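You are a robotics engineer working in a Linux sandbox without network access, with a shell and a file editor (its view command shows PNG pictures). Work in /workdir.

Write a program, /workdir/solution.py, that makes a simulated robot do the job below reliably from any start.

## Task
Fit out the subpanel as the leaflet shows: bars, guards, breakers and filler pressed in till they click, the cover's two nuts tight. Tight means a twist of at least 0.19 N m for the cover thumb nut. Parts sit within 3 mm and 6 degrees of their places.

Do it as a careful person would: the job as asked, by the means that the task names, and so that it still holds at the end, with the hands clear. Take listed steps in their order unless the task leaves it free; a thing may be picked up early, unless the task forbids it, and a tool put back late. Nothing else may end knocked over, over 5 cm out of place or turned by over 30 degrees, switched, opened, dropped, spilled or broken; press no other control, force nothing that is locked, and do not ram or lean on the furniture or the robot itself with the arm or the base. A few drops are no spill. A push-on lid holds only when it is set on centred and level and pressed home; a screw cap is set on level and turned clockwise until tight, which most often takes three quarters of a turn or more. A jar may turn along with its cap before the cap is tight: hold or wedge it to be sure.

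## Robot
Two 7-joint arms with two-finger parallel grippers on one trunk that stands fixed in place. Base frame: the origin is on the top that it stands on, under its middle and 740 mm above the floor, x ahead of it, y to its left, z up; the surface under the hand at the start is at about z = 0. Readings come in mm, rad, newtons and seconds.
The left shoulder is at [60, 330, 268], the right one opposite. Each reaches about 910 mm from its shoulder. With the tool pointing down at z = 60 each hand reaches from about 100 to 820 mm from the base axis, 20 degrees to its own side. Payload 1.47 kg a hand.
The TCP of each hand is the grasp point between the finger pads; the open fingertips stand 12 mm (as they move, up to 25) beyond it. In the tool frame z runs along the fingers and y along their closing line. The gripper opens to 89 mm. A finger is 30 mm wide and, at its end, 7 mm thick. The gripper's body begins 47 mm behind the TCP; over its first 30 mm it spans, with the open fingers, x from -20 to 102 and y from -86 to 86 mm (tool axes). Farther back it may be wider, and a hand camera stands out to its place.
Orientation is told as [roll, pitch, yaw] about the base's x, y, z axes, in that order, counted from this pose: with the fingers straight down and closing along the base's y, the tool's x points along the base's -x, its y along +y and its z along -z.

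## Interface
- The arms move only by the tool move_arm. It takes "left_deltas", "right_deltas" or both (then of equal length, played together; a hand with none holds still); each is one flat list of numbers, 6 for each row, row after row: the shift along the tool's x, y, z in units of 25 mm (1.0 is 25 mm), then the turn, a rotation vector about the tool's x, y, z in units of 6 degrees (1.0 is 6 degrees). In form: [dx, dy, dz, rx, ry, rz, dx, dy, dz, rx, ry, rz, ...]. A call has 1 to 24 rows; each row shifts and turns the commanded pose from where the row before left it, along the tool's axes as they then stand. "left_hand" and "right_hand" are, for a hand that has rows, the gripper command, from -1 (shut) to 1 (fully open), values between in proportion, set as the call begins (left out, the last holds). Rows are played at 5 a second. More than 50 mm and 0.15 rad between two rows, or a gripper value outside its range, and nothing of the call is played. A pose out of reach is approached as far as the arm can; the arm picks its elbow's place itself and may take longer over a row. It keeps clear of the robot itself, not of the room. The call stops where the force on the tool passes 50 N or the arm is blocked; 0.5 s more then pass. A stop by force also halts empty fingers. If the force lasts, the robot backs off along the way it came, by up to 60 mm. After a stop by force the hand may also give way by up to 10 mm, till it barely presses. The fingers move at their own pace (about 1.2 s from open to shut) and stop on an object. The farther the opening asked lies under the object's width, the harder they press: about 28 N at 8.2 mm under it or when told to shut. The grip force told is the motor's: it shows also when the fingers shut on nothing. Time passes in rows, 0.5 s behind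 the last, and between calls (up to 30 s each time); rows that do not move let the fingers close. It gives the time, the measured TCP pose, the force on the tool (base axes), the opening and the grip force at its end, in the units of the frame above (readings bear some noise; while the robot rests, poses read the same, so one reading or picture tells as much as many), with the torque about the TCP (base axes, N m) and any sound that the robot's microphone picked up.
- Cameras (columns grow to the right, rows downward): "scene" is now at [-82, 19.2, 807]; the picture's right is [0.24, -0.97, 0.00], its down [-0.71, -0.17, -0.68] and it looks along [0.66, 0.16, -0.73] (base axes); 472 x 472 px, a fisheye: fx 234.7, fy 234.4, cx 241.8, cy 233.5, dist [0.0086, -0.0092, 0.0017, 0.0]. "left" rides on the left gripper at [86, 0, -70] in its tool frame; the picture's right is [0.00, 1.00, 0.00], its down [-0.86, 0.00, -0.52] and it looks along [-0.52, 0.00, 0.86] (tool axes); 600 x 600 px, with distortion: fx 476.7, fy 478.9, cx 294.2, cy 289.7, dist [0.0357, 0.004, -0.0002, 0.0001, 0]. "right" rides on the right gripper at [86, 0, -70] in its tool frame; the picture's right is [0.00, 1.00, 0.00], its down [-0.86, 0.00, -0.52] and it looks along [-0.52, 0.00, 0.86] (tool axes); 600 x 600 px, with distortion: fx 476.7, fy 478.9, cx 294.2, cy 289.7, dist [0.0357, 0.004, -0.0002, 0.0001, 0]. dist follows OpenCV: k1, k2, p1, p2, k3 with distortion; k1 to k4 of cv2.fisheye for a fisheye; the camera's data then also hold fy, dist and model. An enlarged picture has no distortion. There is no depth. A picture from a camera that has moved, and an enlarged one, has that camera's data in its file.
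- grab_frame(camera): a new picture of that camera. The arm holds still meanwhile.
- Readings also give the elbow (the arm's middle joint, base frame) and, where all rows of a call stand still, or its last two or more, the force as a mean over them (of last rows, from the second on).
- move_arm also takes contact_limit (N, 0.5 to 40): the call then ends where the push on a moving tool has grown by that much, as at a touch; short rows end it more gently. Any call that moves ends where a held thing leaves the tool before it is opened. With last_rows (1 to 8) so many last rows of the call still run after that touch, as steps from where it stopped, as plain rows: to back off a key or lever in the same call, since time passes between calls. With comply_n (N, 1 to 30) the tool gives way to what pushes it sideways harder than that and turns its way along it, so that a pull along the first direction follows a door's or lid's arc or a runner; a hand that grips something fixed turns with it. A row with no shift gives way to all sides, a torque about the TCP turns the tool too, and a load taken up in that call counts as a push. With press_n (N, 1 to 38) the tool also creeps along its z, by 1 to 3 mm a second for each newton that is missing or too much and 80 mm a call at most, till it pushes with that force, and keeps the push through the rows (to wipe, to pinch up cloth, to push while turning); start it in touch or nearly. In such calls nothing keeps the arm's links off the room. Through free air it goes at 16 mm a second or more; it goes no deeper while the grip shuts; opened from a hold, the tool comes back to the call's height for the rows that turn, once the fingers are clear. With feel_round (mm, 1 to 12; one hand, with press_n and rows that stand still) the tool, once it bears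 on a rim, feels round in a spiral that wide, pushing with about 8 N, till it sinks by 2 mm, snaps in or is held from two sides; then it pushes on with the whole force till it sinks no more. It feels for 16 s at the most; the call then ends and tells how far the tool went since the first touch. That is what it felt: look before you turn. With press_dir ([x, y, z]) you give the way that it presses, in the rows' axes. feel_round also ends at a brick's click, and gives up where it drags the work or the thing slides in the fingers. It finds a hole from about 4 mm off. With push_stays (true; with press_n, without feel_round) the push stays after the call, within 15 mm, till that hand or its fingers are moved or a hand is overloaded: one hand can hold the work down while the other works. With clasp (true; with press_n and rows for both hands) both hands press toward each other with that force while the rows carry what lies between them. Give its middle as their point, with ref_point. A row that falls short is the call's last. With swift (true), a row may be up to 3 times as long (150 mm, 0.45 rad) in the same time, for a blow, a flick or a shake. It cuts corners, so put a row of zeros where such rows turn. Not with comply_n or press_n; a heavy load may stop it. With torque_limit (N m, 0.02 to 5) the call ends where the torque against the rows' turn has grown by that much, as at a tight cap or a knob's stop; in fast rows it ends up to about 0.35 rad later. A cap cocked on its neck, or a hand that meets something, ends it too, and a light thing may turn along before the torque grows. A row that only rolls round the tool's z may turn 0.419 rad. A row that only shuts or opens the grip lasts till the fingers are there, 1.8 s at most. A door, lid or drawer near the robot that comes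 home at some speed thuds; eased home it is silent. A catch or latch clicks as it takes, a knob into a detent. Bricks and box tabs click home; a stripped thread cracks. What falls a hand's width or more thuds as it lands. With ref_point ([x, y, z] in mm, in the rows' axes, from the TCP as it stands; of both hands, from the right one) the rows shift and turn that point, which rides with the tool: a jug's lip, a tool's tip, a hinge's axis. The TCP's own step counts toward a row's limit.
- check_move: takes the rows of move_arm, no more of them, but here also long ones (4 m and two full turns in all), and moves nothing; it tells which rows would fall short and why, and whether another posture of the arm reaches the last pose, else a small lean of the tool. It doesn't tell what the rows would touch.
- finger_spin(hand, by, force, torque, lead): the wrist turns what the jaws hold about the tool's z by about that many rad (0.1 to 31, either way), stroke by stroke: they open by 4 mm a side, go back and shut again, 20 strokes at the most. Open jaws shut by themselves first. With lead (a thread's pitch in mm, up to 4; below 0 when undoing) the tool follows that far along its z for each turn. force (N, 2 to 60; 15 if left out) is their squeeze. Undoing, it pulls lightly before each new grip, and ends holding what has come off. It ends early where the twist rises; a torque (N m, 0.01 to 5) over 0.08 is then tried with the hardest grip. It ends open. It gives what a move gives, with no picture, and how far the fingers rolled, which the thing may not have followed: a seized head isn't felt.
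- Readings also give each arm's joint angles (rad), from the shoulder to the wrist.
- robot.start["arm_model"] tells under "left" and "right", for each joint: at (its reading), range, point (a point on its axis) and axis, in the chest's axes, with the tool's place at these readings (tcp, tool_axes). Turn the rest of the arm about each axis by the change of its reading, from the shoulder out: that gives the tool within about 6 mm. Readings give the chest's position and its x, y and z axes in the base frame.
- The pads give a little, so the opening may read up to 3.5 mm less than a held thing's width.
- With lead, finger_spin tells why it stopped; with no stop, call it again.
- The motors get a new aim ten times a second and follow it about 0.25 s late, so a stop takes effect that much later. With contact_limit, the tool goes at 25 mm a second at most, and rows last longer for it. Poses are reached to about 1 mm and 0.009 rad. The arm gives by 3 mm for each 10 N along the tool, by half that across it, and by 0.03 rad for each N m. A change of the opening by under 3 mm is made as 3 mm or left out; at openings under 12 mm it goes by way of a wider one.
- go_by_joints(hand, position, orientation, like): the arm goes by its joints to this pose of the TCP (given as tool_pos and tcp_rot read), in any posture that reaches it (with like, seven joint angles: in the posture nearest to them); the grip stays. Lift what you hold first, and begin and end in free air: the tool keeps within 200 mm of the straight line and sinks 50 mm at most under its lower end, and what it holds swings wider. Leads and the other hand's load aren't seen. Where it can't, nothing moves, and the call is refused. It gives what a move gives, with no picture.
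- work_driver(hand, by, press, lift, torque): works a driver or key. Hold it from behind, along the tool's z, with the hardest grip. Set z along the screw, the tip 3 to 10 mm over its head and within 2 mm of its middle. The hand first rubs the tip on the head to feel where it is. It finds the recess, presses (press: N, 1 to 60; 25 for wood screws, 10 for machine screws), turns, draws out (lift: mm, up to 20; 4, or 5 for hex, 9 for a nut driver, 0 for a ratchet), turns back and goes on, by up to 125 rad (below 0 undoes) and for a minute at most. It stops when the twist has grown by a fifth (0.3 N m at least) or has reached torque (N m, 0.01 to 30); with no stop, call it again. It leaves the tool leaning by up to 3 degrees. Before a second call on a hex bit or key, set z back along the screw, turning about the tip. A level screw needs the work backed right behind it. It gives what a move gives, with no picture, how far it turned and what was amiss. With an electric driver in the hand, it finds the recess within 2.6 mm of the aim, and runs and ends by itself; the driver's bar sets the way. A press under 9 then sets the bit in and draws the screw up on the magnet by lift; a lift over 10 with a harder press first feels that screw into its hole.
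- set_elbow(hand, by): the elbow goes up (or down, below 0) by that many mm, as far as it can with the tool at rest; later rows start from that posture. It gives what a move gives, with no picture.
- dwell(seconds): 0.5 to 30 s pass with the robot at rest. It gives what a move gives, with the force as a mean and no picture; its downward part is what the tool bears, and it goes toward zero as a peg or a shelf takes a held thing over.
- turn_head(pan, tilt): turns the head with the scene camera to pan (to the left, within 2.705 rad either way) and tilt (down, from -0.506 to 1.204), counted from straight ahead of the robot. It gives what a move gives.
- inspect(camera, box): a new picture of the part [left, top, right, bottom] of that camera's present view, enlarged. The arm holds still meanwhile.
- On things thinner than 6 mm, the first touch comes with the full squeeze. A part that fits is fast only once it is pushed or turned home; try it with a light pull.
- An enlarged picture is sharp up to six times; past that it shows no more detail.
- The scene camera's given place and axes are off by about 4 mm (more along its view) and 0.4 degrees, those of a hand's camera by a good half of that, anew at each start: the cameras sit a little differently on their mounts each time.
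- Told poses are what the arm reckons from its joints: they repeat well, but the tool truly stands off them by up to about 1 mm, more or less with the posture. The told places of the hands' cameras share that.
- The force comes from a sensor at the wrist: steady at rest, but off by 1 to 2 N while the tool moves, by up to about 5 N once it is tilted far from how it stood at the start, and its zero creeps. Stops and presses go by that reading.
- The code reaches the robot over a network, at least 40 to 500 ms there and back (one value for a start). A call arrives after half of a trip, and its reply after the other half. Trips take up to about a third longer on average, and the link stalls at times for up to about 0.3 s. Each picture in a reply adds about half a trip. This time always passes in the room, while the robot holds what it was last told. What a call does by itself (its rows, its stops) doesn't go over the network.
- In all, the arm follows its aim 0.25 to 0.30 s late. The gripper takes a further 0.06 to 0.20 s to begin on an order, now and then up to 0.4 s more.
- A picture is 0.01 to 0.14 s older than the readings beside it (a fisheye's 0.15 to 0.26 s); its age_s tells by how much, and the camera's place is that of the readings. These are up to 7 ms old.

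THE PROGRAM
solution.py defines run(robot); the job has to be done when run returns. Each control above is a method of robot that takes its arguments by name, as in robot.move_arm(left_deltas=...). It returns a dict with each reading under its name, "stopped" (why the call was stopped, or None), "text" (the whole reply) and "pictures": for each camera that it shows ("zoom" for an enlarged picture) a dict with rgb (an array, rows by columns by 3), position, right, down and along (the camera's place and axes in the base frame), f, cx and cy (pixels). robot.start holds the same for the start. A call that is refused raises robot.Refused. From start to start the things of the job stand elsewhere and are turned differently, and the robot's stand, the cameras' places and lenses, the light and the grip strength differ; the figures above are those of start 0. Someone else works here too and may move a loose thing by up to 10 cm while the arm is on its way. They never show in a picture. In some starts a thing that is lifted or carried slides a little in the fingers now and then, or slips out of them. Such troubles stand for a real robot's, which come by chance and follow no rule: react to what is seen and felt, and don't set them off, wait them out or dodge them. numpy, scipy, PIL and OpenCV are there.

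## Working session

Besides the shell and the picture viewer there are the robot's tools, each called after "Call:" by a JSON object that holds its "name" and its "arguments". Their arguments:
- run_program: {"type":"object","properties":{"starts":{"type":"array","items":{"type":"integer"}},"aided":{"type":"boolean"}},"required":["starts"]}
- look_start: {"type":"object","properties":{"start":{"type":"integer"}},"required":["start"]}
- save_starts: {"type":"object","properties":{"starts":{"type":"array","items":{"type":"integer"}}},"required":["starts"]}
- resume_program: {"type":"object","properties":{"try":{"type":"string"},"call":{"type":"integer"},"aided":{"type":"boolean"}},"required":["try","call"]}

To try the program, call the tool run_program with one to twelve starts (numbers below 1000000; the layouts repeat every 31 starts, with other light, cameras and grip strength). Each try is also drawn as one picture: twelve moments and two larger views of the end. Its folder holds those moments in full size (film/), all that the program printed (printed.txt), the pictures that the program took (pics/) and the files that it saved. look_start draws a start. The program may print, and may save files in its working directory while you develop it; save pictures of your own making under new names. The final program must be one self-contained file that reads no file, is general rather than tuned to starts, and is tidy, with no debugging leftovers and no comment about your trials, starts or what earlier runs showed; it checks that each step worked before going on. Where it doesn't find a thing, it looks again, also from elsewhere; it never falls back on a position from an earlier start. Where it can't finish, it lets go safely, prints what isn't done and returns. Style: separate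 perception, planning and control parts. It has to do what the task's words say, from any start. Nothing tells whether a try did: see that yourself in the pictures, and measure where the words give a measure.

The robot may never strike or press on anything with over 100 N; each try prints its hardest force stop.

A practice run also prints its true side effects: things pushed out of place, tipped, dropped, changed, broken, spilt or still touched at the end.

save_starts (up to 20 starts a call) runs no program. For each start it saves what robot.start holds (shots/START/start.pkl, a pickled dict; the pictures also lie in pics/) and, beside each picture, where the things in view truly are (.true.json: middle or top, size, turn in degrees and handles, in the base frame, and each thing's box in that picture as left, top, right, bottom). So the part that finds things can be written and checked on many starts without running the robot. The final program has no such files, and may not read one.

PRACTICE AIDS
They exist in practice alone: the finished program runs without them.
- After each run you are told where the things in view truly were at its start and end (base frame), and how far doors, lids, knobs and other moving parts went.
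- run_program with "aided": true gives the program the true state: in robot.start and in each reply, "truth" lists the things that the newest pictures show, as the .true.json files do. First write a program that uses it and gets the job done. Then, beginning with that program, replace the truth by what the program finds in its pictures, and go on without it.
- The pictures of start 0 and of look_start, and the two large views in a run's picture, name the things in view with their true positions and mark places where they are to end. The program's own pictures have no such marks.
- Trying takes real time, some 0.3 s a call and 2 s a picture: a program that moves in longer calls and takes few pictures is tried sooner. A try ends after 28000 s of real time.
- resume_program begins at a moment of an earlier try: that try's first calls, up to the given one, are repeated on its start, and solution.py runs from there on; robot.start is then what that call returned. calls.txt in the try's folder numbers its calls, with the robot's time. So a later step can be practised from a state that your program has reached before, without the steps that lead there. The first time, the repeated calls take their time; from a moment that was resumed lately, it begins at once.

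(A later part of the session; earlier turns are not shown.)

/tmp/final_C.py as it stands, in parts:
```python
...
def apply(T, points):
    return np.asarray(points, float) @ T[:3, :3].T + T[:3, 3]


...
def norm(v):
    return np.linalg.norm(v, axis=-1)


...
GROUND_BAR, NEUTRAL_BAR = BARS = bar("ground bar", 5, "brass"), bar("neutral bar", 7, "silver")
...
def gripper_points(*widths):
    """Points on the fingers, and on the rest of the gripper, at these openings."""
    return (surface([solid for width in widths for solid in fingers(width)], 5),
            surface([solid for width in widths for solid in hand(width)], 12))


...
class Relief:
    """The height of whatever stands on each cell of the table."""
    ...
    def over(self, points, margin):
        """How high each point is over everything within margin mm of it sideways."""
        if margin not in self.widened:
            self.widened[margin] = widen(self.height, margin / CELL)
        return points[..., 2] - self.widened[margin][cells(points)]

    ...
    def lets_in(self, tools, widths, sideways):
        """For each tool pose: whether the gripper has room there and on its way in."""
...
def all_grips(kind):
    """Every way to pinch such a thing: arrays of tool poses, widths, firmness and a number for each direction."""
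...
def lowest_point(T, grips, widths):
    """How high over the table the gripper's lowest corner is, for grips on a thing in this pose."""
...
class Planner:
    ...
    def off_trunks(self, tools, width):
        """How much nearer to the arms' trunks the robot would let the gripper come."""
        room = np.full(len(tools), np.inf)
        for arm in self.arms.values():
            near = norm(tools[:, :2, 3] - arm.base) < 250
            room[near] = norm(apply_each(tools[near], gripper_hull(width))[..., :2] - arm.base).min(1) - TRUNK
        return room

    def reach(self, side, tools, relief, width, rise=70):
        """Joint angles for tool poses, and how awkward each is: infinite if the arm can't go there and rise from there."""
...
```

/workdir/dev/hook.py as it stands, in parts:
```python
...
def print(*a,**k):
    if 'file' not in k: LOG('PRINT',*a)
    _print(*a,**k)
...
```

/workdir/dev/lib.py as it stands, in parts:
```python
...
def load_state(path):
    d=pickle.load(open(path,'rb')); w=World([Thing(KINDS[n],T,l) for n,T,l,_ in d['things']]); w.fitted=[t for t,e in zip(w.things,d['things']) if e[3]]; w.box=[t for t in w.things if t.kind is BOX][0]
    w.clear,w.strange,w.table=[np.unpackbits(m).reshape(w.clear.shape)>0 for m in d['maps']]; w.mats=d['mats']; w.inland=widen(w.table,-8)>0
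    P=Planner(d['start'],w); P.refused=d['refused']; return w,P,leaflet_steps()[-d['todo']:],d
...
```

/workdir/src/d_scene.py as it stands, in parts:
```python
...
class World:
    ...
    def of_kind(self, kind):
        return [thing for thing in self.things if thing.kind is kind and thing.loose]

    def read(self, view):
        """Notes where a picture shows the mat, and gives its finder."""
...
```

```bash
cd /workdir; cat src/i_handling.py src/j_job.py
```

```text
# =============================================================================
# Handling: taking a part, setting it down, and fitting it
# =============================================================================


FORCES = (12, 22, 31, 39, 46)  # the steps by which a push grows till a part clicks
TIGHT = 0.26  # the twist for a nut, in N m: well over the 0.19 asked


class Handler:
    """Carries out one planned move of one thing."""

    def __init__(self, scout, thing, move):
        self.scout, self.body, self.world = scout, scout.body, scout.world
        self.thing, self.kind, self.move = thing, thing.kind, move
        self.arm = self.body.use(move.side)

    def pick(self):
        """Takes the thing, and tells whether it did: it doesn't where the thing lies otherwise than the plan supposed."""
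        arm, thing, grip, opening = self.arm, self.thing, self.move.grip, self.move.opening
        tips = apply(thing.pose @ grip.tool, gripper_points(opening)[0])
        height = thing.corners[:, 2].max() + 10 - tips[:, 2].min()
        self.body.travel(arm, backed_off(thing.pose @ grip.tool, height) if not thing.on_mat else thing.pose @ grip.tool, opening)
        arm.sink(backed_off(thing.pose @ grip.tool, height))
        seen = self.scout.confirm(arm, thing)
        if seen is None:
            return False
        above = backed_off(seen @ grip.tool, height)
        arm.line(above)
        arm.sink(seen @ grip.tool)
        arm.grip(max(0, grip.width - 12))
        if not self.holds(3 if self.kind is NUT else 2):
            arm.grip(opening)
            arm.line(above)
            self.body.planner.refused.append((arm.side, seen @ grip.tool))
            raise Setback("the fingers didn't shut on the part", thing.middle)
        self.world.things.remove(thing)
        self.body.load = Thing(self.kind, inverse(grip.tool))
        return True

    def holds(self, slack=4.5):
        return -slack < self.arm.width - self.move.grip.width < 2.5

    def hover(self, goal):
        """Brings the load just over all that is near its goal, and sees how it sits in the fingers.

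        Gives the picture, the height, and how far the load has slid: infinite if it can't be made out.
        """
        arm, load = self.arm, self.body.load
        tool = goal @ inverse(load.pose)
        height = max(12, 6 - Relief(self.world).over(apply(tool, swept(load)), 6).min())
        if norm(arm.aim[:2, 3] - tool[:2, 3]) > 15 or norm(rotvec(inverse(arm.aim) @ tool)) > 0.4:
            self.body.travel(arm, tool)
        arm.sink(raised(tool, height))
        if not self.holds():
            raise Setback("the part has left the fingers", arm.tool[:3, 3])
        view = self.scout.view(arm)
        for reach in (6, 15):
            held, match = fit_in_hand(view, self.kind, load.pose, reach)
            if match.support > 0.4:
                slide, load.pose = self.kind.gap(held, load.pose), held
                return view, height, slide
        return view, height, math.inf

    def let_go(self, opening, T):
        self.thing.pose, self.thing.revisions, self.body.load = T, 0, None
        self.world.things.append(self.thing)
        self.arm.grip(opening)

    def set_down(self, goal):
        arm = self.arm
        seen = self.hover(aloft(goal, self.move.grip))[2] < math.inf
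        grip = Grip(inverse(self.body.load.pose), self.move.grip.width)
        tool = aloft(goal, grip) @ grip.tool
        if seen:
            arm.sink(raised(tool, 6))
        arm.touch(raised(tool, -3), 1.5, 3)
        self.let_go(self.move.opening, goal)
        arm.rise(15, step=5)

    def put_back(self):
        """After a setback: gets the hand empty, with its load on the mat. Tells whether it was still held."""
        arm, planner, grip = self.arm, self.body.planner, self.move.grip
        goal = self.thing.pose if self.thing.on_mat else None
        for _ in range(5):
            arm.grip(max(0, grip.width - 12))
            if not self.holds():
                self.body.load = None
                return False
            if goal is not None:
                with contextlib.suppress(Setback):
                    self.set_down(goal)
                if not self.body.load:
                    return True
                planner.refused.append((arm.side, goal @ grip.tool))
            rest = self.kind.grounded(self.move.goal)
            goal = next(planner.places(arm.side, self.kind, rest, grip, self.move.opening, arm.tool[:3, 3], Relief(self.world)), None)
        with contextlib.suppress(Setback):
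            arm.touch(raised(arm.aim, -arm.aim[2, 3]), 5, 4)
        self.let_go(self.move.opening, arm.tool @ self.body.load.pose)
        return True

    def fit(self, step):
        """Sets the load on its seat and makes it fast there."""
        arm, kind = self.arm, self.kind
        aside = pose(1.5 * step.aside * self.world.box.pose[:3, 0])
        for miss in ((0, 0), (-0.6, 0), (0, 0), (-1.2, 0), (1, 0), (0, 1), (0, -1)):
            seat, height = self.line_up()
            tool, short = shift(*miss) @ seat @ inverse(self.body.load.pose), self.shortfall()
            arm.settle(aside @ raised(tool, height))
            arm.clicked = False
            arm.touch(raised(tool, short or -3), 3, 10 if kind in BREAKERS + [FILLER, GUARD] else 4)
            if arm.tool[2, 3] - tool[2, 3] < short + (10 if kind is NUT else 4.5):
                self.make_fast(seat, short)
            if not self.body.load:
                break
            arm.rise(tool[2, 3] + height - arm.aim[2, 3], step=8)
        self.check_home()

    def finish(self):
        """Makes fast a part that already sits on its seat."""
        arm, goal = self.arm, self.move.goal
        if self.kind is COVER:
            return self.note(True)
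        self.body.travel(arm, raised(goal @ self.move.grip.tool, 40), self.move.opening)
        arm.sink(raised(goal @ self.move.grip.tool, 40))
        seat = self.seat_in(self.scout.view(arm))
        if self.kind is NUT:
            arm.sink(raised(seat @ self.move.grip.tool, 6))
            self.screw_down(seat)
        else:
            self.press_on_top(seat)
        self.check_home()

    def check_home(self):
        if self.thing.loose:
            raise Setback("the part doesn't go home", self.move.goal[:3, 3])

    def line_up(self):
        """Brings the load over its seat. Gives the seat's pose as this arm sees it, and the height."""
        view, height, slide = self.hover(self.move.goal)
        if slide > 6:
            view, height, slide = self.hover(self.move.goal)
        if slide == math.inf:
            raise Setback("the part can't be made out between the fingers")
        return self.seat_in(view), height

    def seat_in(self, view):
        """The seat's pose as a picture shows it. The cover has play on its studs, so it is no guide to them."""
        guides = [thing for thing in [self.world.box] + self.world.fitted if (self.kind, thing.kind) != (NUT, COVER)]
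        return fit_box(view, guides, self.move.goal[:3, 3])[0] @ self.move.goal

    def shortfall(self):
        """How far over its seat a breaker has to be let go, where the fingers have no room beside its neighbours."""
        points = apply(self.move.goal @ inverse(self.body.load.pose), gripper_points(self.move.grip.width)[0])
        points = points + np.arange(4, 40)[:, None, None] * Z
        clash = [thing.kind.shape.holds(apply(inverse(thing.pose), points), 0.5).any(1) for thing in self.world.fitted if thing.kind in BREAKERS]
        return 6 + np.nonzero(clash)[1].max() if self.kind in BREAKERS and np.any(clash) else 0

    def make_fast(self, seat, short):
        """Presses or screws the load home. A part that doesn't click is kept in the fingers where they can press it."""
        arm, kind = self.arm, self.kind
        if kind is NUT:
            self.let_go(self.move.grip.width + 8, self.move.goal)
            self.screw_down(seat)
        elif kind is COVER:
            self.release()
            self.note(self.scout.off_seat(arm, kind, seat) < 6)
        elif short or kind in BARS or kind is GUARD:  # bars and guards would slide in the fingers under the whole push
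            if not short:
                arm.press(FORCES[:1])
            self.release(short)
            if self.thing.loose:
                self.press_on_top(seat)
        else:
            arm.press(FORCES)
            if arm.clicked:
                self.release()

    def note(self, home):
        if home and self.thing.loose:
            self.thing.loose, self.thing.pose = False, self.move.goal
            self.world.fitted.append(self.thing)

    def release(self, short=0):
        self.let_go(self.move.grip.width + 6, self.move.goal)
        self.note(self.arm.clicked)
        self.arm.rise(22 + short, step=8)

    def press_on_top(self, seat):
        arm, corners = self.arm, self.kind.shape.corners
        spot = corners[corners[:, 2] > self.kind.shape.high[2] - 0.1].mean(0)
        top = hanging(apply(seat, spot + fingertip(0) * Z), heading(arm.aim[:, 0]))
        arm.grip(0)
        arm.line(raised(top, max(6, arm.aim[2, 3] - top[2, 3])))
        arm.touch(raised(top, -3), 2, 4)
        arm.press(FORCES)
        self.note(arm.clicked)
        arm.rise(15, step=8)

    def screw_down(self, seat):
        arm = self.arm
        arm.settle(hanging(apply(seat, (0, 0, 9.5 + fingertip(self.move.grip.width))), heading(arm.aim[:, 0])))
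        rolled = 0.0
        for _ in range(6):
            rolled += arm.spin(31, force=15, torque=TIGHT, lead=1.0)
            if arm.stopped:
                break
        tight = "torque asked for" in arm.stopped
        if arm.width < self.move.grip.width + 6:
            arm.grip(self.move.grip.width + 10)
        arm.rise(22, step=8)
        self.note(tight and self.scout.off_seat(arm, NUT, seat) < (5 if rolled > 25 else 2.5))

# =============================================================================
# The job: fetch each part, turn it upright where need be, and fit it
# =============================================================================


class Job:
    def __init__(self, robot):
        feet = [Thing(COLUMN, shift(*model["point"][0][:2]), False) for model in map(robot.start["arm_model"].get, ("left", "right"))]
        self.world = World(feet + [Thing(MAST, shift(), False)])
        self.planner = Planner(robot.start, self.world)
        self.body = Body(robot, self.planner)
        self.scout = Scout(self.body)
        self.todo = leaflet_steps()
        self.finishes = 0  # how often the present step's part was pressed or turned again where it sat

    def wanted(self):
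        return Counter(step.kind for step in self.todo)

    def stock(self):
        """How many of the parts still wanted are known."""
        return Counter(thing.kind for thing in self.world.things if thing.loose) & self.wanted()

    def prepare(self):
        """Finds the box, if need be from other places too, and then the parts."""
        for swerve in (0, 20, -20):
            try:
                self.scout.survey(swerve)
                self.scout.calibrate(self.planner.handy_sides()[0])
                break
            except Setback as setback:
                print(f"Looking again: {setback}")
        else:
            raise Setback("the subpanel can't be made out")
        self.scout.explore(lambda: self.stock() == self.wanted())

    def work(self):
        while self.todo:
            self.do(self.todo[0])
            self.todo.pop(0)

    def leave(self):
        """Takes the hands clear, and tells what isn't done."""
        for arm in self.body.arms.values():
            try:
                self.body.park(arm)
            except Setback as setback:
                print(f"The {arm.side} arm stays where it is: {setback}")
        for step in self.todo:
            print(f"Not done: {step.name}")

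    def do(self, step):
        """Works at one step till its part is fast."""
        doubt, setbacks, stock, fitted = None, 0, self.stock(), len(self.world.fitted)
        self.planner.refused.clear()
        self.finishes = 0
        for _ in range(40):
            try:
                spot, doubt = doubt, None
                if spot is not None:
                    self.recover(spot, stock)
                stock = self.stock()
                if setbacks == 4:  # the right part may yet lie elsewhere
                    self.scout.explore(lambda: False)
                self.advance(step)
            except Setback as setback:
                print(f"{step.name}: {setback}")
                doubt, setbacks = setback.where, setbacks + (4 if isinstance(setback, Lost) else 1)
            if len(self.world.fitted) > fitted:
                return
            if setbacks > 13:
                break
        raise Setback(f"giving up on the {step.name}")

    def recover(self, spot, stock):
        """Looks anew where something went amiss: for each missing part of the former stock, and at each whose pose is in doubt."""
        known = list(self.world.things)
        self.scout.review(spot)
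        for kind in stock - self.stock():
            with contextlib.suppress(Lost):
                self.scout.search(kind, stock[kind], spot)
        for thing in list(self.world.things):
            if thing.loose and thing.kind in PARTS and (thing.doubted or thing.on_mat and thing not in known):
                thing.doubted = False
                self.scout.rummage(thing.kind, thing.middle, 25, thing)

    def advance(self, step):
        """Makes one move with the step's part."""
        self.scout.search(step.kind)
        handler = self.finisher(step)
        if handler:
            return handler.finish()
        thing, move = self.choose(step)
        self.scout.calibrate(move.side)
        handler = Handler(self.scout, thing, move)
        try:
            if handler.pick():
                handler.fit(step) if move.final else handler.set_down(move.goal)
        except Setback as setback:
            thing.troubles, thing.doubted = thing.troubles + 1, setback.where is not None
            if isinstance(setback, Obstacle):
                self.planner.refused.append((move.side, (move.goal if self.body.load else thing.pose) @ move.grip.tool))
            where = handler.arm.tool[:3, 3]
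            if self.body.load and not handler.put_back():
                raise Setback("the part slipped out of the fingers", where) from setback
            raise
        finally:
            if self.body.load:
                handler.put_back()

    def finisher(self, step):
        """A handler for the step's part if it sits loose on its seat already, or None."""
        seat = raised(self.world.box.pose @ step.seat, 3 if step.kind is NUT else 1)
        seated = [thing for thing in self.world.of_kind(step.kind) if step.kind.gap(thing.pose, seat) < 5.5]
        move = self.planner.finishing_move(step) if seated and self.finishes < 2 else None
        if not move:
            return None
        self.finishes += 1
        return Handler(self.scout, seated[0], move)

    def choose(self, step):
        """The best planned move whose poses the robot can take, and the part that it moves."""
        def bother(thing):
            return thing.troubles // 2, thing.on_mat, step.kind.rest_of(thing.pose) > 0, norm(thing.middle - self.world.box.middle)
        things = sorted(self.world.of_kind(step.kind), key=bother)
        for _ in range(24):
            gc.collect()  # earlier plans leave large maps behind
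            thing, move = next(self.planner.choices(things, step), (None, None))
            if not move:
                break
            tools = [T @ move.grip.tool for T in (thing.pose, aloft(move.goal, move.grip))]
            beyond = self.body.beyond(self.body.use(move.side), tools, move.opening)
            if not beyond:
                return thing, move
            self.planner.refused += [(move.side, tool) for tool in beyond]
        self.planner.refused.clear()
        things[0].troubles += 1
        raise Setback("there is no way to take the part", things[0].middle)


def run(robot):
    job = Job(robot)
    try:
        job.prepare()
        job.work()
    except Exception as trouble:
        print(f"Stopped: {trouble}")
    job.leave()
```

```bash
cd /workdir; export OMP_NUM_THREADS=1 OPENBLAS_NUM_THREADS=1; cat > /tmp/c.py <<'EOF'
exec(open('/workdir/dev/lib.py').read())
w,P,todo,d=load_state('/workdir/runs/036_start67/s0107.pkl'); P.refused.clear()
th=w.of_kind(GROUND_BAR)[0]
print(th.pose)
for t in w.things:
    if norm(t.middle-th.middle)<200: print(t.kind.name,t.middle)
relief=Relief(w,th)
kind=GROUND_BAR; T=th.pose
tools,widths,firm,fam=all_grips(kind)
k=np.nonzero(widths==72)[0]; print('end grips',len(k))
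W=T@tools[k]
m=W[:,2,2]<0.01; k=k[m]; W=W[m]; print('down',len(k))
lp=lowest_point(T,tools[k],widths[k]); m=lp>1.5; k=k[m];W=W[m]; print('low',len(k))
for opening in (86,80,77):
    off=P.off_trunks(W,opening)
    li=relief.lets_in(W,(72.,opening),2*((opening-72)//6))
    print(opening,'off max',off.max(),'lets',li.sum(),'off among lets',off[li].max() if li.any() else None)
    idx=np.nonzero(li&(off>5))[0]
    idx=idx[np.argsort(-off[idx])]
    for side in ('left','right'):
        if len(idx):
            q,aw=P.reach(side,W[idx],relief,opening)
            ok=np.isfinite(aw)
            print(side,len(idx),'reach',ok.sum())
            for i in np.nonzero(ok)[0][:8]:
                print('  off %.0f'%off[idx[i]],'tcp',W[idx[i],:3,3],'x',W[idx[i],:3,0],'z',W[idx[i],:3,2],'firm %.2f'%firm[k[idx[i]]],'aw %.2f'%aw[i])
EOF
python3 /tmp/c.py
```

```text
[[  0.04   0.    -1.   155.34]
 [ -1.     0.    -0.04 345.38]
 [  0.     1.     0.     6.5 ]
 [  0.     0.     0.     1.  ]]
arm's foot [ 36. 330. 165.]
ground fault breaker [276.14 479.3   12.  ]
ground bar [146.89 345.06   6.5 ]
guard [199.72 349.59   9.5 ]
end grips 25272
down 13158
low 435
86 off max 19.381063300059196 lets 0 off among lets None
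80 off max 16.4286704781875 lets 0 off among lets None
77 off max 15.070728714063947 lets 6 off among lets 5.5433222508537625
left 1 reach 0
right 1 reach 0
```

```bash
cd /workdir; export OMP_NUM_THREADS=1 OPENBLAS_NUM_THREADS=1; cat >> /tmp/c.py <<'EOF'
print('-----')
opening=80
off=P.off_trunks(W,opening)
for i in np.argsort(-off)[:14]:
    out=[]
    for pts,more in zip(gripper_points(72.,opening),(0,4)):
        p=apply(W[i],pts); o=relief.over(p,2+more); j=o.argmin(); out.append((round(float(o[j]),1),p[j].round(0),pts[j].round(0)))
    q,aw=P.reach('left',W[i],relief,opening); q2,aw2=P.reach('right',W[i],relief,opening)
    print('off %.0f'%off[i],'tcp',W[i,:3,3],'x',W[i,:3,0],'firm %.2f'%firm[k[i]],out,aw,aw2)
EOF
python3 /tmp/c.py | sed -n '/-----/,$p'; cat src/e_kinematics.py; cat src/g_control.py
```

```text
-----
off 16 tcp [159.54 345.54  25.09] x [-0.38 -0.01  0.92] firm -2.00 [(3.7, array([150., 302.,   4.]), array([-16., -43.,  18.])), (-63.1, array([257., 365.,   3.]), array([-58.,  16., -82.]))] [inf] [inf]
off 16 tcp [159.64 345.54  25.15] x [-0.5  -0.02  0.87] firm -2.00 [(2.6, array([153., 302.,   3.]), array([-16., -43.,  18.])), (-50.1, array([259., 365.,  16.]), array([-58.,  16., -82.]))] [inf] [inf]
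off 14 tcp [158.35 345.49  24.4 ] x [-0.5  -0.02  0.87] firm -1.72 [(1.8, array([152., 302.,   2.]), array([-16., -43.,  18.])), (-50.8, array([258., 365.,  15.]), array([-58.,  16., -82.]))] [inf] [inf]
off 12 tcp [155.8  345.4   25.82] x [-0.5  -0.02  0.87] firm -1.79 [(3.2, array([149., 302.,   3.]), array([-16., -43.,  18.])), (-49.4, array([255., 365.,  17.]), array([-58.,  16., -82.]))] [inf] [inf]
off 12 tcp [154.43 345.34  25.68] x [-0.38 -0.01  0.92] firm -1.88 [(4.3, array([145., 302.,   4.]), array([-16., -43.,  18.])), (-62.5, array([252., 365.,   3.]), array([-58.,  16., -82.]))] [inf] [inf]
off 11 tcp [154.5  345.35  25.07] x [-0.5  -0.02  0.87] firm -1.55 [(2.5, array([148., 302.,   2.]), array([-16., -43.,  18.])), (-50.2, array([254., 365.,  16.]), array([-58.,  16., -82.]))] [inf] [inf]
off 10 tcp [153.05 345.29  25.1 ] x [-0.38 -0.01  0.92] firm -1.79 [(3.8, array([144., 302.,   4.]), array([-16., -43.,  18.])), (-61.0, array([255., 365.,   5.]), array([-58.,  16., -87.]))] [inf] [inf]
off 10 tcp [153.2  345.3   24.32] x [-0.5  -0.02  0.87] firm -1.36 [(1.7, array([147., 302.,   2.]), array([-16., -43.,  18.])), (-50.9, array([253., 365.,  15.]), array([-58.,  16., -82.]))] [inf] [inf]
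off 9 tcp [153.25 345.3   26.53] x [ 0.79  0.03 -0.61] firm -1.85 [(2.5, array([153., 388.,   3.]), array([ 16., -43.,  18.])), (-25.5, array([283., 364.,   4.]), array([117., -14., -62.]))] [1.61] [inf]
off 9 tcp [152.54 345.27  25.52] x [ 0.87  0.03 -0.5 ] firm -1.68 [(1.9, array([155., 388.,   2.]), array([ 16., -43.,  18.])), (-9.6, array([260., 363.,  56.]), array([ 78., -14., -81.]))] [1.86] [inf]
off 8 tcp [151.95 345.25  26.49] x [-0.5  -0.02  0.87] firm -1.88 [(3.9, array([145., 302.,   4.]), array([-16., -43.,  18.])), (-48.7, array([251., 365.,  17.]), array([-58.,  16., -82.]))] [inf] [inf]
off 7 tcp [150.66 345.2   25.74] x [-0.5  -0.02  0.87] firm -1.79 [(3.1, array([144., 302.,   3.]), array([-16., -43.,  18.])), (-46.8, array([255., 365.,  19.]), array([-58.,  16., -87.]))] [inf] [inf]
off 7 tcp [150.38 345.19  26.77] x [ 0.87  0.03 -0.5 ] firm -1.68 [(3.1, array([153., 388.,   3.]), array([ 16., -43.,  18.])), (-22.3, array([244., 363.,  44.]), array([ 73., -14., -62.]))] [1.98] [inf]
off 7 tcp [150.36 345.19  26.86] x [ 0.79  0.03 -0.61] firm -1.63 [(2.9, array([150., 388.,   3.]), array([ 16., -43.,  18.])), (-25.2, array([281., 336.,   5.]), array([117.,  14., -62.]))] [1.77] [inf]

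# =============================================================================
# Planning, part 1: the arms' kinematics
# =============================================================================

FINGERS_DOWN = np.diag([-1.0, 1.0, -1.0])  # the tool's axes at zero roll, pitch and yaw


def tool_pose(position, angles):
    return pose(position, Rotation.from_euler("xyz", angles).as_matrix() @ FINGERS_DOWN)


def tool_angles(T):
    R = T[:3, :3] @ FINGERS_DOWN
    yaw = math.atan2(R[1, 0], R[0, 0])
    rest = flat(0, 0, -yaw)[:3, :3] @ R
    return [math.atan2(-rest[1, 2], rest[1, 1]), math.atan2(-rest[2, 0], rest[0, 0]), yaw]


class Kinematics:
    def __init__(self, start, side):
        model, chest = start["arm_model"][side], np.array(start["chest position"])
        self.zero = np.array(model["at"])
        self.low, self.high = np.array(model["range"]).T + [[0.06], [-0.06]]
        self.points, self.axes = np.array(model["point"]) + chest, unit(np.array(model["axis"]))
        self.tool = pose(np.array(model["tcp"]) + chest, Rotation.from_matrix(np.transpose(model["tool_axes"])).as_matrix())
        self.base, self.sense = self.points[0, :2], np.sign(self.axes[0, 2])
        self.cross = np.array([np.cross(np.eye(3), axis) for axis in self.axes])

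    def forward(self, joints):
        """Tool poses, and each joint's point and axis, for rows of joint angles."""
        angles = np.atleast_2d(joints) - self.zero
        rotation, offset = np.tile(np.eye(3), (len(angles), 1, 1)), np.zeros((len(angles), 3))
        points, axes = [], []
        for angle, point, axis, cross in zip(angles.T[..., None, None], self.points, self.axes, self.cross):
            points.append(rotation @ point + offset)
            axes.append(rotation @ axis)
            rotation = rotation @ (np.eye(3) + np.sin(angle) * cross + (1 - np.cos(angle)) * (cross @ cross))
            offset = points[-1] - rotation @ point
        tools = np.tile(np.eye(4), (len(angles), 1, 1))
        tools[:, :3, :3], tools[:, :3, 3] = rotation @ self.tool[:3, :3], rotation @ self.tool[:3, 3] + offset
        return tools, np.stack(points, 1), np.stack(axes, 1)

    def spine(self, joints):
        """Points along the middle of the forearm, and of the wrist."""
        tools, points, axes = self.forward(joints)
        back = axes[:, 4] * np.sign(((points[:, 3] - points[:, 4]) * axes[:, 4]).sum(1))[:, None]
        bulge = np.array([(0, 45), (60, 50), (120, 30)]) @ np.stack([back, axes[:, 5]], 1)  # the forearm bends round the wrist
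        return (points[:, 4, None] + np.hstack([np.arange(0, 301, 50)[:, None] * back[:, None], bulge]),
                tools[:, None, :3, 3] - np.arange(165, 260, 45)[:, None] * tools[:, None, :3, 2])

    def upright_posture(self, goals):
        """A first guess with the elbow up and the arm in one plane."""
        wrist = goals[:, :2, 3] - 250 * goals[:, :2, 2] - self.base
        swing = np.arctan2(wrist[:, 1], wrist[:, 0])
        yaw = np.arctan2(goals[:, 1, 0] + goals[:, 0, 1], goals[:, 0, 0] - goals[:, 1, 1])
        joints = np.tile([0, 0.2, 0, 1.9, 0, 1.05, 0], (len(goals), 1))
        joints[:, 0], joints[:, 6] = self.sense * swing, -self.sense * wrap(yaw - swing)
        return joints

    def solve(self, goals, seeds=None, rounds=40, elbow_up=True):
        """Joint angles for tool poses, and whether they reach them."""
        goals = np.reshape(goals, (-1, 4, 4))
        joints = self.upright_posture(goals) if seeds is None else np.broadcast_to(seeds, (len(goals), 7))
        for left in range(rounds, -1, -1):
            tools, points, axes = self.forward(joints)
            twist = Rotation.from_matrix(goals[:, :3, :3] @ tools[:, :3, :3].transpose(0, 2, 1)).as_rotvec()
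            error = np.hstack([(goals[:, :3, 3] - tools[:, :3, 3]) / 300, twist])
            if not left:
                return joints, norm(error) < 0.002
            slopes = np.concatenate([np.cross(axes, tools[:, None, :3, 3] - points) / 300, axes], 2)
            solver = slopes @ np.linalg.inv(slopes.transpose(0, 2, 1) @ slopes + 1e-3 * np.eye(6))
            drift = joints * [0, 0, -0.4, 0, 0, 0, 0] * (elbow_up and left > 8)
            step = drift + np.einsum("nij,nj->ni", solver, error - np.einsum("nij,ni->nj", slopes, drift))
            step *= np.minimum(1, 0.35 / np.maximum(np.abs(step).max(1, keepdims=True), 1e-9))
            joints = np.clip(joints + step, self.low, self.high)


# =============================================================================
# Control: the arms' moves, grips and pictures
# =============================================================================


GIVE, SKEW = 0.55, 0.35  # how far the arm gives, in mm for each newton, and what share of that it goes astray


class Setback(Exception):
    """Something went otherwise than planned; where is the spot that needs a new look, if any."""

    def __init__(self, reason, where=None):
        super().__init__(reason)
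        self.where = where


class Obstacle(Setback):
    """The arm or the tool met something on its way."""


class Arm:
    def __init__(self, robot, side):
        self.robot, self.side = robot, side
        self.mount, self.calibrated = np.eye(4), False
        self.base = np.array(robot.start["arm_model"][side]["point"][0][:2])
        self.clicked, self.tare = False, np.zeros(3)
        self._note(robot.start)
        self.aim = self.tool  # the commanded pose, from which the rows of a move count

    def _note(self, reply):
        def reading(name):
            return reply[f"{self.side}_{name}"]
        self.tool = tool_pose(reading("tool_pos"), reading("tcp_rot"))
        self.joints, self.width = np.array(reading("joint angles")), reading("width")
        self.force, self.torque = np.array(reading("ft_force")), np.array(reading("torque"))
        self.stopped, self.text = reply["stopped"] or "", reply["text"]
        self.clicked |= "snap" in str(reply.get("heard"))

    def _call(self, control, **arguments):
        try:
            reply = getattr(self.robot, control)(**arguments)
        except self.robot.Refused as refusal:
            self.stopped = ""
            raise Setback(f"the robot refused a move: {refusal}") from None
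        self._note(reply)
        return reply

    def _play(self, rows, width=None, **options):
        if width is not None:
            options[f"{self.side}_hand"] = float(np.clip(2 * width / WIDEST - 1, -1, 1))
        options = {name: value for name, value in options.items() if value is not None}
        self._call("move_arm", **{f"{self.side}_deltas": np.ravel(rows).tolist()}, **options)

    def _rows(self, goal, step, swing=0.1):
        """Rows that lead straight to a pose."""
        change = inverse(self.aim) @ goal
        twist = rotvec(change)
        count = max(1, math.ceil(max(norm(change[:3, 3]) / step, norm(twist) / swing)))
        return [[*Rotation.from_rotvec(-twist * k / count).apply(change[:3, 3] / count / 25), *(twist / count / (6 * DEG))]
                for k in range(count)]

    def _check_arrival(self, goal, push=0.0):
        miss = norm(self.tool[:3, 3] - goal[:3, 3]) - GIVE * push
        self.aim = goal if miss < 3 and not self.stopped else self.tool
        if self.stopped:
            raise (Setback if "left the tool" in self.stopped else Obstacle)(self.stopped, self.tool[:3, 3])
        if miss > 8:
            raise Obstacle(f"a move fell short by {miss:.0f} mm")

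    def _verdict(self, goal):
        try:
            return self.robot.check_move(**{f"{self.side}_deltas": np.ravel(self._rows(goal, 100, 0.5)).tolist()})["text"]
        except self.robot.Refused:
            return ""

    def can_reach(self, goal):
        """Whether the robot would go straight to this pose."""
        return "every row is in reach" in self._verdict(goal)

    def can_take(self, goal):
        """Whether the robot has any posture for this pose."""
        return "no clear posture" not in self._verdict(goal)

    def line(self, goal, step=25.0, touch=None):
        """Goes straight to a pose. With touch, it stops where it meets so many newtons, and tells whether it did."""
        rows, before = self._rows(goal, step), self.force
        for k in range(0, len(rows), 24):
            self._play(rows[k:k + 24], contact_limit=touch)
            if self.stopped:
                break
        if touch and "as much as was asked" in self.stopped:
            way = unit(goal[:3, 3] - self.aim[:3, 3])
            self.aim = pose(self.aim[:3, 3] + way * (way @ (self.tool[:3, 3] - self.aim[:3, 3])), goal[:3, :3])
            return True
        self._check_arrival(goal, norm(self.force - before) if touch else 0)
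        return False

    def rise(self, by, **options):
        return self.line(raised(self.aim, by), **options)

    def sink(self, goal):
        """Sinks through what should be free air."""
        start = self.aim
        if self.line(goal, 5, 8):
            self.line(pose(30 * unit(start[:3, 3] - goal[:3, 3])) @ self.aim)
            raise Obstacle("something is in the way", goal[:3, 3])

    def swing(self, goal, joints):
        """Goes by the joints to a pose, in the posture nearest to these angles."""
        self._call("go_by_joints", hand=self.side, position=goal[:3, 3].tolist(), orientation=tool_angles(goal), like=joints.tolist())
        self._check_arrival(goal)

    def grip(self, width):
        self._play([[0] * 6], width)

    def settle(self, goal):
        """Goes to a pose, and makes up for what the readings show it to be off sideways."""
        self.line(goal)
        for _ in range(2):
            miss = (goal - self.tool)[:2, 3]
            if norm(miss) > 0.3:
                self.line(shift(*miss) @ self.aim)

    def press(self, forces):
        """Leans on what the tool touches with each of these forces in turn, straight down, till it clicks."""
        outward = np.append(unit(self.tool[:2, 3] - self.base), 0)
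        give = GIVE * (np.eye(3) + SKEW * (np.outer(outward, Z) + np.outer(Z, outward)))
        for force in forces:
            if not self.clicked:
                goal = pose(-give @ (force * Z - self.force + self.tare)) @ self.aim
                self._play(self._rows(goal, 3))
                self.aim = self.tool if self.stopped else goal
        relaxed = pose(self.tool[:3, 3], self.aim[:3, :3])
        self._play(self._rows(relaxed, 10))
        self.aim = self.tool if self.stopped else relaxed

    def touch(self, goal, step, force):
        """Goes slowly toward a pose till it meets something; tells whether it did."""
        self.tare = self.force
        return self.line(goal, step, force)

    def spin(self, by, **options):
        """Turns what is between the fingers; tells how far."""
        reply = self._call("finger_spin", hand=self.side, by=by, **options)
        self.aim = self.tool
        return reply["fingers rolled"]

    def picture(self, box=(5, 5, 595, 595)):
        reply = self.robot.inspect(camera=self.side, box=[int(value) for value in box])
        self.clicked |= "snap" in str(reply.get("heard"))
        return View(reply["pictures"]["zoom"], self.side, self.mount)


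class Body:
    """Both arms, moved one at a time along planned routes."""

    def __init__(self, robot, planner):
        self.planner, self.arms = planner, {side: Arm(robot, side) for side in planner.arms}
        self.load = None  # a thing in the working hand, with its pose in the tool's frame

    def parking(self, side):
        base = self.planner.arms[side].base
        return hanging((base[0], base[1] + math.copysign(500, base[1]), 380), math.copysign(math.pi / 2, base[1]))

    def park(self, arm):
        if norm(arm.tool[:3, 3] - self.parking(arm.side)[:3, 3]) > 30:
            self.planner.refused[:] = [entry for entry in self.planner.refused if entry[1][2, 3] < 370]
            self.travel(arm, self.parking(arm.side))

    def use(self, side):
        """This arm, with the other out of its way."""
        for arm in self.arms.values():
            if arm.side != side:
                self.park(arm)
        return self.arms[side]

    def beyond(self, arm, tools, opening):
        """Those of these poses that the robot has no posture for. It judges by the fingers as they stand, so these are set first."""
        tools = [tool for tool in tools if not arm.can_take(tool)]
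        if tools and arm.width > opening + 4:
            points = apply(arm.aim, gripper_points(opening, round(arm.width))[0])
            with contextlib.suppress(Setback):
                arm.rise(max(0, 8 - Relief(self.planner.world).over(points, 14).min()))
                arm.grip(opening)
            tools = [tool for tool in tools if not arm.can_take(tool)]
        return tools

    def swing(self, arm, goal, joints, cuts=4):
        """Goes by the joints to a pose; where the robot finds no way there, in shorter stages."""
        try:
            arm.swing(goal, joints)
        except Setback as setback:
            if "no way" not in str(setback) or not cuts:
                raise
            via = halfway(arm.joints, joints)
            self.swing(arm, self.planner.arms[arm.side].forward(via)[0][0], via, cuts - 1)
            self.swing(arm, goal, joints, cuts - 1)

    def travel(self, arm, goal, width=None, may_rise=True):
        """Brings the tool to a free place straight over a pose that it can reach from there, with the fingers at this opening."""
        width = arm.width if width is None else width
        route = self.planner.route(arm.side, arm.aim, arm.joints, goal, width, self.load, may_rise)
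        if route and route.lift[2, 3] > arm.aim[2, 3] + 1:
            try:
                arm.line(route.lift)
            except Setback:
                if arm.stopped:
                    raise
                return self.travel(arm, goal, width, False)
        try:
            if route is None:
                raise Setback("there is no route")
            if abs(width - arm.width) > 3:
                arm.grip(width)
            for waypoint in route.waypoints:
                self.swing(arm, *waypoint)
            if arm.aim[2, 3] > goal[2, 3] + 1 and not arm.can_reach(goal):
                raise Setback("a pose is out of reach")
        except Setback as setback:
            if setback.where is None:
                self.planner.refused.append((arm.side, goal))
            raise
```

```bash
cd /workdir; export OMP_NUM_THREADS=1 OPENBLAS_NUM_THREADS=1; (python3 -u dev/mock.py 21 seed=1 > /tmp/mock21.txt 2>&1 &) ; (python3 -u dev/mock.py 22 slip=0.12 move=0.1 seed=2 > /tmp/mock22.txt 2>&1 &) ; cat src/a_geometry.py src/h_scout.py
```

```text
import contextlib
import functools
import gc
import itertools
import math
from collections import Counter, namedtuple

import cv2
import numpy as np
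from scipy.spatial import ConvexHull
from scipy.spatial.transform import Rotation

# =============================================================================
# Geometry: millimetres and radians; a pose is a 4 x 4 matrix
# =============================================================================

X, Y, Z = np.eye(3)
DEG = math.pi / 180


def pose(position=(0, 0, 0), rotation=np.eye(3)):
    T = np.eye(4)
    T[:3, :3], T[:3, 3] = rotation, position
    return T


def shift(x=0.0, y=0.0, z=0.0):
    return pose((x, y, z))


def turn(axis, angle):
    return pose(rotation=Rotation.from_rotvec(np.multiply(axis, angle)).as_matrix())


def righting(up):
    """The least turn that makes this direction point up."""
    return turn(unit(np.cross(up, Z)) if up[:2].any() else X, math.acos(np.clip(up[2], -1, 1)))


def flat(x, y, yaw):
    c, s = math.cos(yaw), math.sin(yaw)
    return np.array([[c, -s, 0, x], [s, c, 0, y], [0, 0, 1, 0], [0, 0, 0, 1]])


def nudge(v):
    """The pose of a shift and a rotation vector, six numbers."""
    return pose(v[:3], Rotation.from_rotvec(v[3:6]).as_matrix())


def inverse(T):
    return pose(-T[:3, :3].T @ T[:3, 3], T[:3, :3].T)


def apply(T, points):
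    return np.asarray(points, float) @ T[:3, :3].T + T[:3, 3]


def apply_each(poses, points):
    """The points under each of several poses."""
    return points @ poses[:, :3, :3].transpose(0, 2, 1) + poses[:, None, :3, 3]


def raised(T, by):
    return shift(z=by) @ T


def rotvec(T):
    return Rotation.from_matrix(T[:3, :3]).as_rotvec()


def norm(v):
    return np.linalg.norm(v, axis=-1)


def unit(v):
    return v / np.maximum(norm(v), 1e-9)[..., None]


def wrap(angle):
    return (angle + math.pi) % (2 * math.pi) - math.pi


def heading(v):
    return math.atan2(v[1], v[0])


def block(x, y, z, bevel=0.0):
    """Corners of a block given by three ranges, with all its edges bevelled."""
    spans = np.sort(np.array([x, y, z], float), axis=1)
    middle, half = spans.mean(1), np.diff(spans)[:, 0] / 2
    signs = np.array(list(itertools.product((-1, 1), repeat=3)))
    if not bevel:
        return middle + signs * half
    return np.vstack([middle + signs * (half - bevel * (1 - axis)) for axis in np.eye(3)])


def extrude(axis, span, outline):
    """Corners of a prism along x (0) or y (1); the outline is in the other of them and z."""
    return np.array([(a, b, z) if axis == 0 else (b, a, z) for a in span for b, z in outline], float)


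def lathe(x, y, outline, sides=16):
    """Corners of an upright round body; the outline is in radius and height."""
    angles = np.arange(sides) * 2 * math.pi / sides
    return np.array([(x + r * math.cos(a), y + r * math.sin(a), z) for r, z in outline for a in angles])


def surface(solids, spacing):
    """Points spread over these solids' faces, their corners among them."""
    points = list(solids)
    for a, b, c in np.vstack([solid[ConvexHull(solid).simplices] for solid in solids]):
        count = math.ceil(1.5 * max(norm(b - a), norm(c - a), norm(c - b)) / spacing)
        weights = np.mgrid[:count + 1, :count + 1].reshape(2, -1).T / count
        points.append(a + weights[weights.sum(1) <= 1] @ [b - a, c - a])
    points = np.vstack(points)
    return points[np.unique(np.floor(points / spacing), axis=0, return_index=True)[1]]


class Shape:
    """A union of convex solids, with its edges cut into short pieces for matching."""

    def __init__(self, solids, piece=8.0, marks=()):
        self.solids = [np.asarray(s, float) for s in solids]
        faces = [self._faces(s) for s in self.solids]
        most = max(map(len, faces))
        self.faces = np.array([np.vstack([f, np.repeat(f[:1], most - len(f), 0)]) for f in faces])
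        self.corners = np.vstack(self.solids)
        self.low, self.high = self.corners.min(0), self.corners.max(0)
        edges = [e for s, f in zip(self.solids, faces) for e in self._edges(s, f)]
        edges += [(np.array(a, float), np.array(b, float), n, n) for a, b, n in marks]
        pieces = []
        for number, (a, b, n1, n2) in enumerate(edges):
            count = math.ceil(norm(b - a) / piece)
            for k in range(count):
                pieces.append((a + (b - a) * (k + 0.5) / count, (b - a) / (2 * count), n1, n2, [number] * 3))
        pieces = np.array(pieces)
        middle, _, n1, n2, _ = pieces.transpose(1, 0, 2)
        seam = (self.holds(middle + 0.2 * (n1 - n2)) | self.holds(middle + 0.2 * (n2 - n1))) & ~self.holds(middle + 0.2 * (n1 + n2))
        self.middle, self.half, self.normal1, self.normal2, self.edge = pieces[~seam | (norm(n1 - n2) < 1e-6)].transpose(1, 0, 2)
        bend = (self.normal1 * self.normal2).sum(1)
        self.smooth = (bend > math.cos(25 * DEG)) & (bend < 0.9999)

    @staticmethod
    def _faces(corners):
        equations = ConvexHull(corners).equations
        return equations[np.unique(equations.round(4), axis=0, return_index=True)[1]]

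    @staticmethod
    def _edges(corners, faces):
        on = np.abs(corners @ faces[:, :3].T + faces[:, 3]) < 1e-3
        for i, j in zip(*np.nonzero(np.triu(on.T.astype(int) @ on, 1) >= 2)):
            ends = corners[on[:, i] & on[:, j]]
            along = ends @ np.cross(faces[i, :3], faces[j, :3])
            a, b = ends[along.argmin()], ends[along.argmax()]
            if norm(b - a) > 1.7:
                yield a, b, faces[i, :3], faces[j, :3]

    def holds(self, points, grow=0.0):
        """Which points lie in the shape."""
        return self.depth(points) > -grow

    def depth(self, points):
        """About how deep each point lies in the shape; below 0, how far outside."""
        return -np.min([(points @ faces[:, :3].T + faces[:, 3]).max(-1) for faces in self.faces], 0)

    def hides(self, eye, points, grow=-0.15):
        """Which points lie in or behind the shape, seen from the eye (both in its frame)."""
        hidden = np.zeros(len(points), bool)
        for faces in self.faces:
            depth = faces[:, :3] @ eye + faces[:, 3] - grow
            slope = (points - eye) @ faces[:, :3].T
            cross = -depth / np.where(np.abs(slope) < 1e-9, 1e-9, slope)
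            enter = np.where(slope <= -1e-9, cross, 0).max(1)
            leave = np.where(slope > -1e-9, cross, 1).min(1)
            hidden |= np.maximum(enter, 0) < np.minimum(leave, 1)
        return hidden

    def visible(self, eye):
        """Indices of the edge pieces that are seen from the eye."""
        sight = unit(eye - self.middle)
        front1, front2 = (sight * self.normal1).sum(1) > 0, (sight * self.normal2).sum(1) > 0
        index = np.nonzero(np.where(self.smooth, front1 ^ front2, front1 | front2))[0]
        return index[~self.hides(eye, self.middle[index])]


# =============================================================================
# Looking: where to point the cameras, and when
# =============================================================================


@functools.cache
def finger_shape(width):
    return Shape(fingers(width) + hand(width)[:2], piece=100.0)


class Lost(Setback):
    """A part is found nowhere."""


class Scout:
    def __init__(self, body):
        self.body, self.planner, self.world = body, body.planner, body.planner.world

    def view(self, arm, *box):
        """A picture, with all that is known to hide things in it."""
        view, load = arm.picture(*box), self.body.load
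        view.blockers = [(finger_shape(round(arm.width)), view.tool)] + [(t.kind.shape, t.pose) for t in self.world.things if not t.loose]
        if load:
            view.blockers.append((load.kind.shape, view.tool @ load.pose))
        return view

    def closer(self, arm, view, point, reach=80.0):
        """An enlarged picture of what lies within reach of a point."""
        half = np.clip(reach * view.f / apply(inverse(view.pose), point)[2], 50, 295)
        middle = np.clip(view.project(point), half + 2, 598 - half)
        return self.view(arm, (*(middle - half), *(middle + half)))

    def aim(self, point, distance, sides, choose=lambda tools: tools, **options):
        """Points a hand's camera at a spot, and gives that arm."""
        for side in sides:
            for tool in choose(self.planner.viewpoints(side, point, distance, self.body.arms[side].joints, **options))[:3]:
                try:
                    arm = self.body.use(side)
                    self.body.travel(arm, tool, WIDEST)
                    if arm.aim[2, 3] > tool[2, 3] + 1:
                        arm.line(tool)
                    return arm
                except Setback:
                    continue
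        raise Setback("no camera gets a view of the place")

    def sweep(self, swerve=0):
        """Finders for pictures from high over the whole table; a swerve of some degrees takes them from elsewhere."""
        finders = []
        for side, headings in (("right", (35, -10)), ("left", (-75, -25, 25, 65, 105))):
            arm = self.body.use(side)
            for angle in np.add(headings, swerve) * DEG:
                tool = hanging((0, 0, 0), angle, 0.5434)
                eye = apply(flat(*self.planner.arms[side].base, angle), (400, 0, 540))
                try:
                    self.body.travel(arm, pose(eye - (tool @ CAMERA)[:3, 3]) @ tool)
                    finders.append(self.world.read(self.view(arm)))
                except Setback:
                    continue
        return finders

    def survey(self, swerve):
        """Finds the box, the leaflet and the cover, and notes where else something stands."""
        for arm in self.body.arms.values():
            with contextlib.suppress(Setback):
                arm.rise(max(0, 420 - arm.aim[2, 3]))
        world, finders = self.world, self.sweep(swerve)
        world.things[:] = [thing for thing in world.things if thing.kind in (COLUMN, MAST)]
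        world.box = world.find_large(BOX, finders)
        if not world.box:
            raise Setback("the subpanel isn't in sight")
        leaflet = world.find_large(LEAFLET, finders, world.box.pose @ shift(y=300))
        for reach in (25, 5) if leaflet else ():  # in one picture alone, its print passes for its edge
            leaflet.pose = fit_on_table([finder.view for finder in finders], LEAFLET, leaflet.pose, reach)[0]
        world.find_large(COVER, finders)
        for finder in finders:
            world.update(finder)

    def around(self, point, distance, tilts, side):
        """Pictures of a place from as many different sides as there are tilts."""
        views = []

        def most_different(tools):
            return sorted(tools, key=lambda tool: -min((norm(rotvec(inverse(view.tool) @ tool)) for view in views), default=0))
        for tilt in tilts:
            with contextlib.suppress(Setback):
                views.append(self.view(self.aim(point, distance, [side], most_different, tilts=(tilt,))))
        if len(views) < 2:
            raise Setback("the place can't be seen from enough sides")
        return views

    def calibrate(self, side):
        """Measures how a hand's camera sits on its mount, by the box as seen from several sides."""
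        arm, world = self.body.arms[side], self.world
        if arm.calibrated or side not in self.planner.handy_sides():
            return
        views = self.around(apply(world.box.pose, (0, 0, 30)), 340, (0.0, 0.5, 0.2, 0.55), side)
        change, mount, match = calibrate(views, [world.box] + world.fitted)
        if match.support < 0.2:
            raise Setback("the box doesn't look as expected")
        if not any(other.calibrated for other in self.body.arms.values()):
            world.box.pose = change @ world.box.pose
        arm.mount, arm.calibrated = mount, True

    def sides_for(self, point, distance):
        """The arms whose cameras can look at a point; the first is made ready for it."""
        sides = [side for side in self.planner.nearest_sides(point) if self.planner.viewpoints(side, point, distance, np.zeros(7))]
        if not sides:
            raise Setback("no camera gets a view of the place")
        self.calibrate(sides[0])
        return sides

    def look(self, point, distance=330.0, doubted=()):
        """Brings what is known round a spot up to date, finding the doubted things anew; gives the arm and its picture."""
        arm = self.aim(point, distance, self.sides_for(point, distance))
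        view = self.view(arm)
        self.world.things[:] = [thing for thing in self.world.things if thing not in doubted]
        self.world.update(self.world.read(view), functools.partial(self.closer, arm, view))
        return arm, view

    def explore(self, enough):
        """Looks where parts may lie, till enough() is true."""
        visited = []
        while not enough() and len(visited) < 16:
            spot = self.world.unexplored(visited)
            if spot is None:
                break
            visited.append(spot)
            try:
                self.look(spot, 380)
            except Setback:
                continue
        return enough()

    def rummage(self, kind, point, reach=140, doubted=None):
        """Looks from all sides for a part that may lie in any pose near a point; it may be one whose pose is doubted."""
        things, point, distance = self.world.things, np.append(point[:2], 35), 440 if kind is COVER else 300
        with contextlib.suppress(Setback):
            views = self.around(point, distance, (0.0, 0.5, 0.45, 0.55, 0.4), self.sides_for(point, distance)[0])
            others = [thing for thing in things if thing is not doubted]
            merit, T = Rummage(views, self.world.mats, others, kind, point, reach).best([doubted.pose] if doubted else [])
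            if merit > 0.65 and doubted:
                doubted.pose = T
            elif merit > 0.65:
                things.append(Thing(kind, T))

    def search(self, kind, count=1, spot=None):
        """Looks till so many such parts are known: by the spot where one went, on the mat, in the box, then everywhere."""
        world, box, seen = self.world, self.world.box.middle, self.world.clear.copy()

        def enough():
            return len(world.of_kind(kind)) >= count

        def comb_mat():
            yield self.explore(enough)
            for puzzle in world.puzzles_near(box if spot is None else spot)[:3]:
                yield self.rummage(kind, puzzle, 60)

        def efforts():
            yield
            if spot is not None:
                if norm((spot - box)[:2]) < 200:
                    yield self.rummage(kind, box + 0.4 * (spot - box))
                world.forget(spot, 280)
            yield from comb_mat()
            for thing in [world.box] + (world.of_kind(COVER) if kind is not COVER else []):
                yield self.rummage(kind, thing.middle)
            world.forget(box, math.inf)
            for finder in self.sweep():
                world.update(finder)
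            yield from comb_mat()
        found = any(enough() for _ in efforts())
        world.clear |= seen & ~world.strange
        if not found:
            raise Lost(f"a {kind.name} isn't in sight")

    def review(self, point):
        """A new look round a spot where something went amiss, and a close one at each part there."""
        world, point = self.world, np.append(point[:2], 10)
        world.things[:] = [thing for thing in world.things if not thing.loose or thing.on_mat or norm((thing.middle - point)[:2]) > 150]
        covers = [thing for thing in world.of_kind(COVER) if norm(thing.middle - point) < 120]
        world.forget(point, 140)
        arm, view = self.look(point, 480 if covers else 330, covers)
        for thing in [t for t in world.things if t.loose and t.kind in PARTS and norm(t.middle - point) < 70 and t.on_mat]:
            kind = thing.kind
            finder = world.enlarged(self.closer(arm, view, thing.middle, kind.radius + 20), thing)
            found = finder.identify(finder.view.project(thing.middle), PARTS, [(kind, kind.rest_of(thing.pose))])
            merit, seen = finder.rate(kind, thing.pose)
            if found and found[0] > merit + 0.02:
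                merit, seen = found
            thing.kind, thing.pose = seen.kind, seen.pose
            if merit < 0.1:
                world.things.remove(thing)

    def confirm(self, arm, thing):
        """From just over a thing: its pose as this arm sees it, or None if it lies so differently that a new plan is due."""
        kind, view = thing.kind, self.view(arm)
        if view.blocked(apply(thing.pose, kind.shape.middle)).mean() > 0.75:
            return thing.pose
        merit, seen = fit_lying(view, kind, thing.pose, 6)
        for reach, alias, margin in [(20, None, 0.05)] + [(3, alias, 0.015 + 0.04 * thing.revisions) for alias in kind.aliases] if thing.on_mat else ():
            other = fit_lying(view, kind, thing.pose if alias is None else seen @ alias, reach)
            if other[0] > merit + margin:
                merit, seen = other
        if merit < max(0.2, (0.42 if thing.on_mat else 0.3) - 0.07 * thing.troubles):
            raise Setback("the part has moved", thing.middle)
        moved, thing.pose = kind.gap(seen, thing.pose), raised(seen, thing.middle[2] - apply(seen, kind.middle)[2])
        if thing.on_mat:
            thing.kind = Finder(view, self.world.mats[arm.side]).best_sort(kind, seen, 6)
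        if moved < 12 and thing.kind is kind:
            return seen
        thing.revisions += 1
        return None

    def off_seat(self, arm, kind, seat):
        """How far a thing that was let go stands off its seat."""
        spread = (0.4, 0.4, 3, 0.003, 0.003, 1e-4) if kind is NUT else (2, 2, 3, 3 / kind.radius, 3 / kind.radius, 2 / kind.radius)
        change, match = fit_near([self.view(arm)], [Thing(kind, seat)], apply(seat, kind.middle), spread, 8)
        return kind.gap(change @ seat, seat) if match.support > 0.3 else math.inf
```

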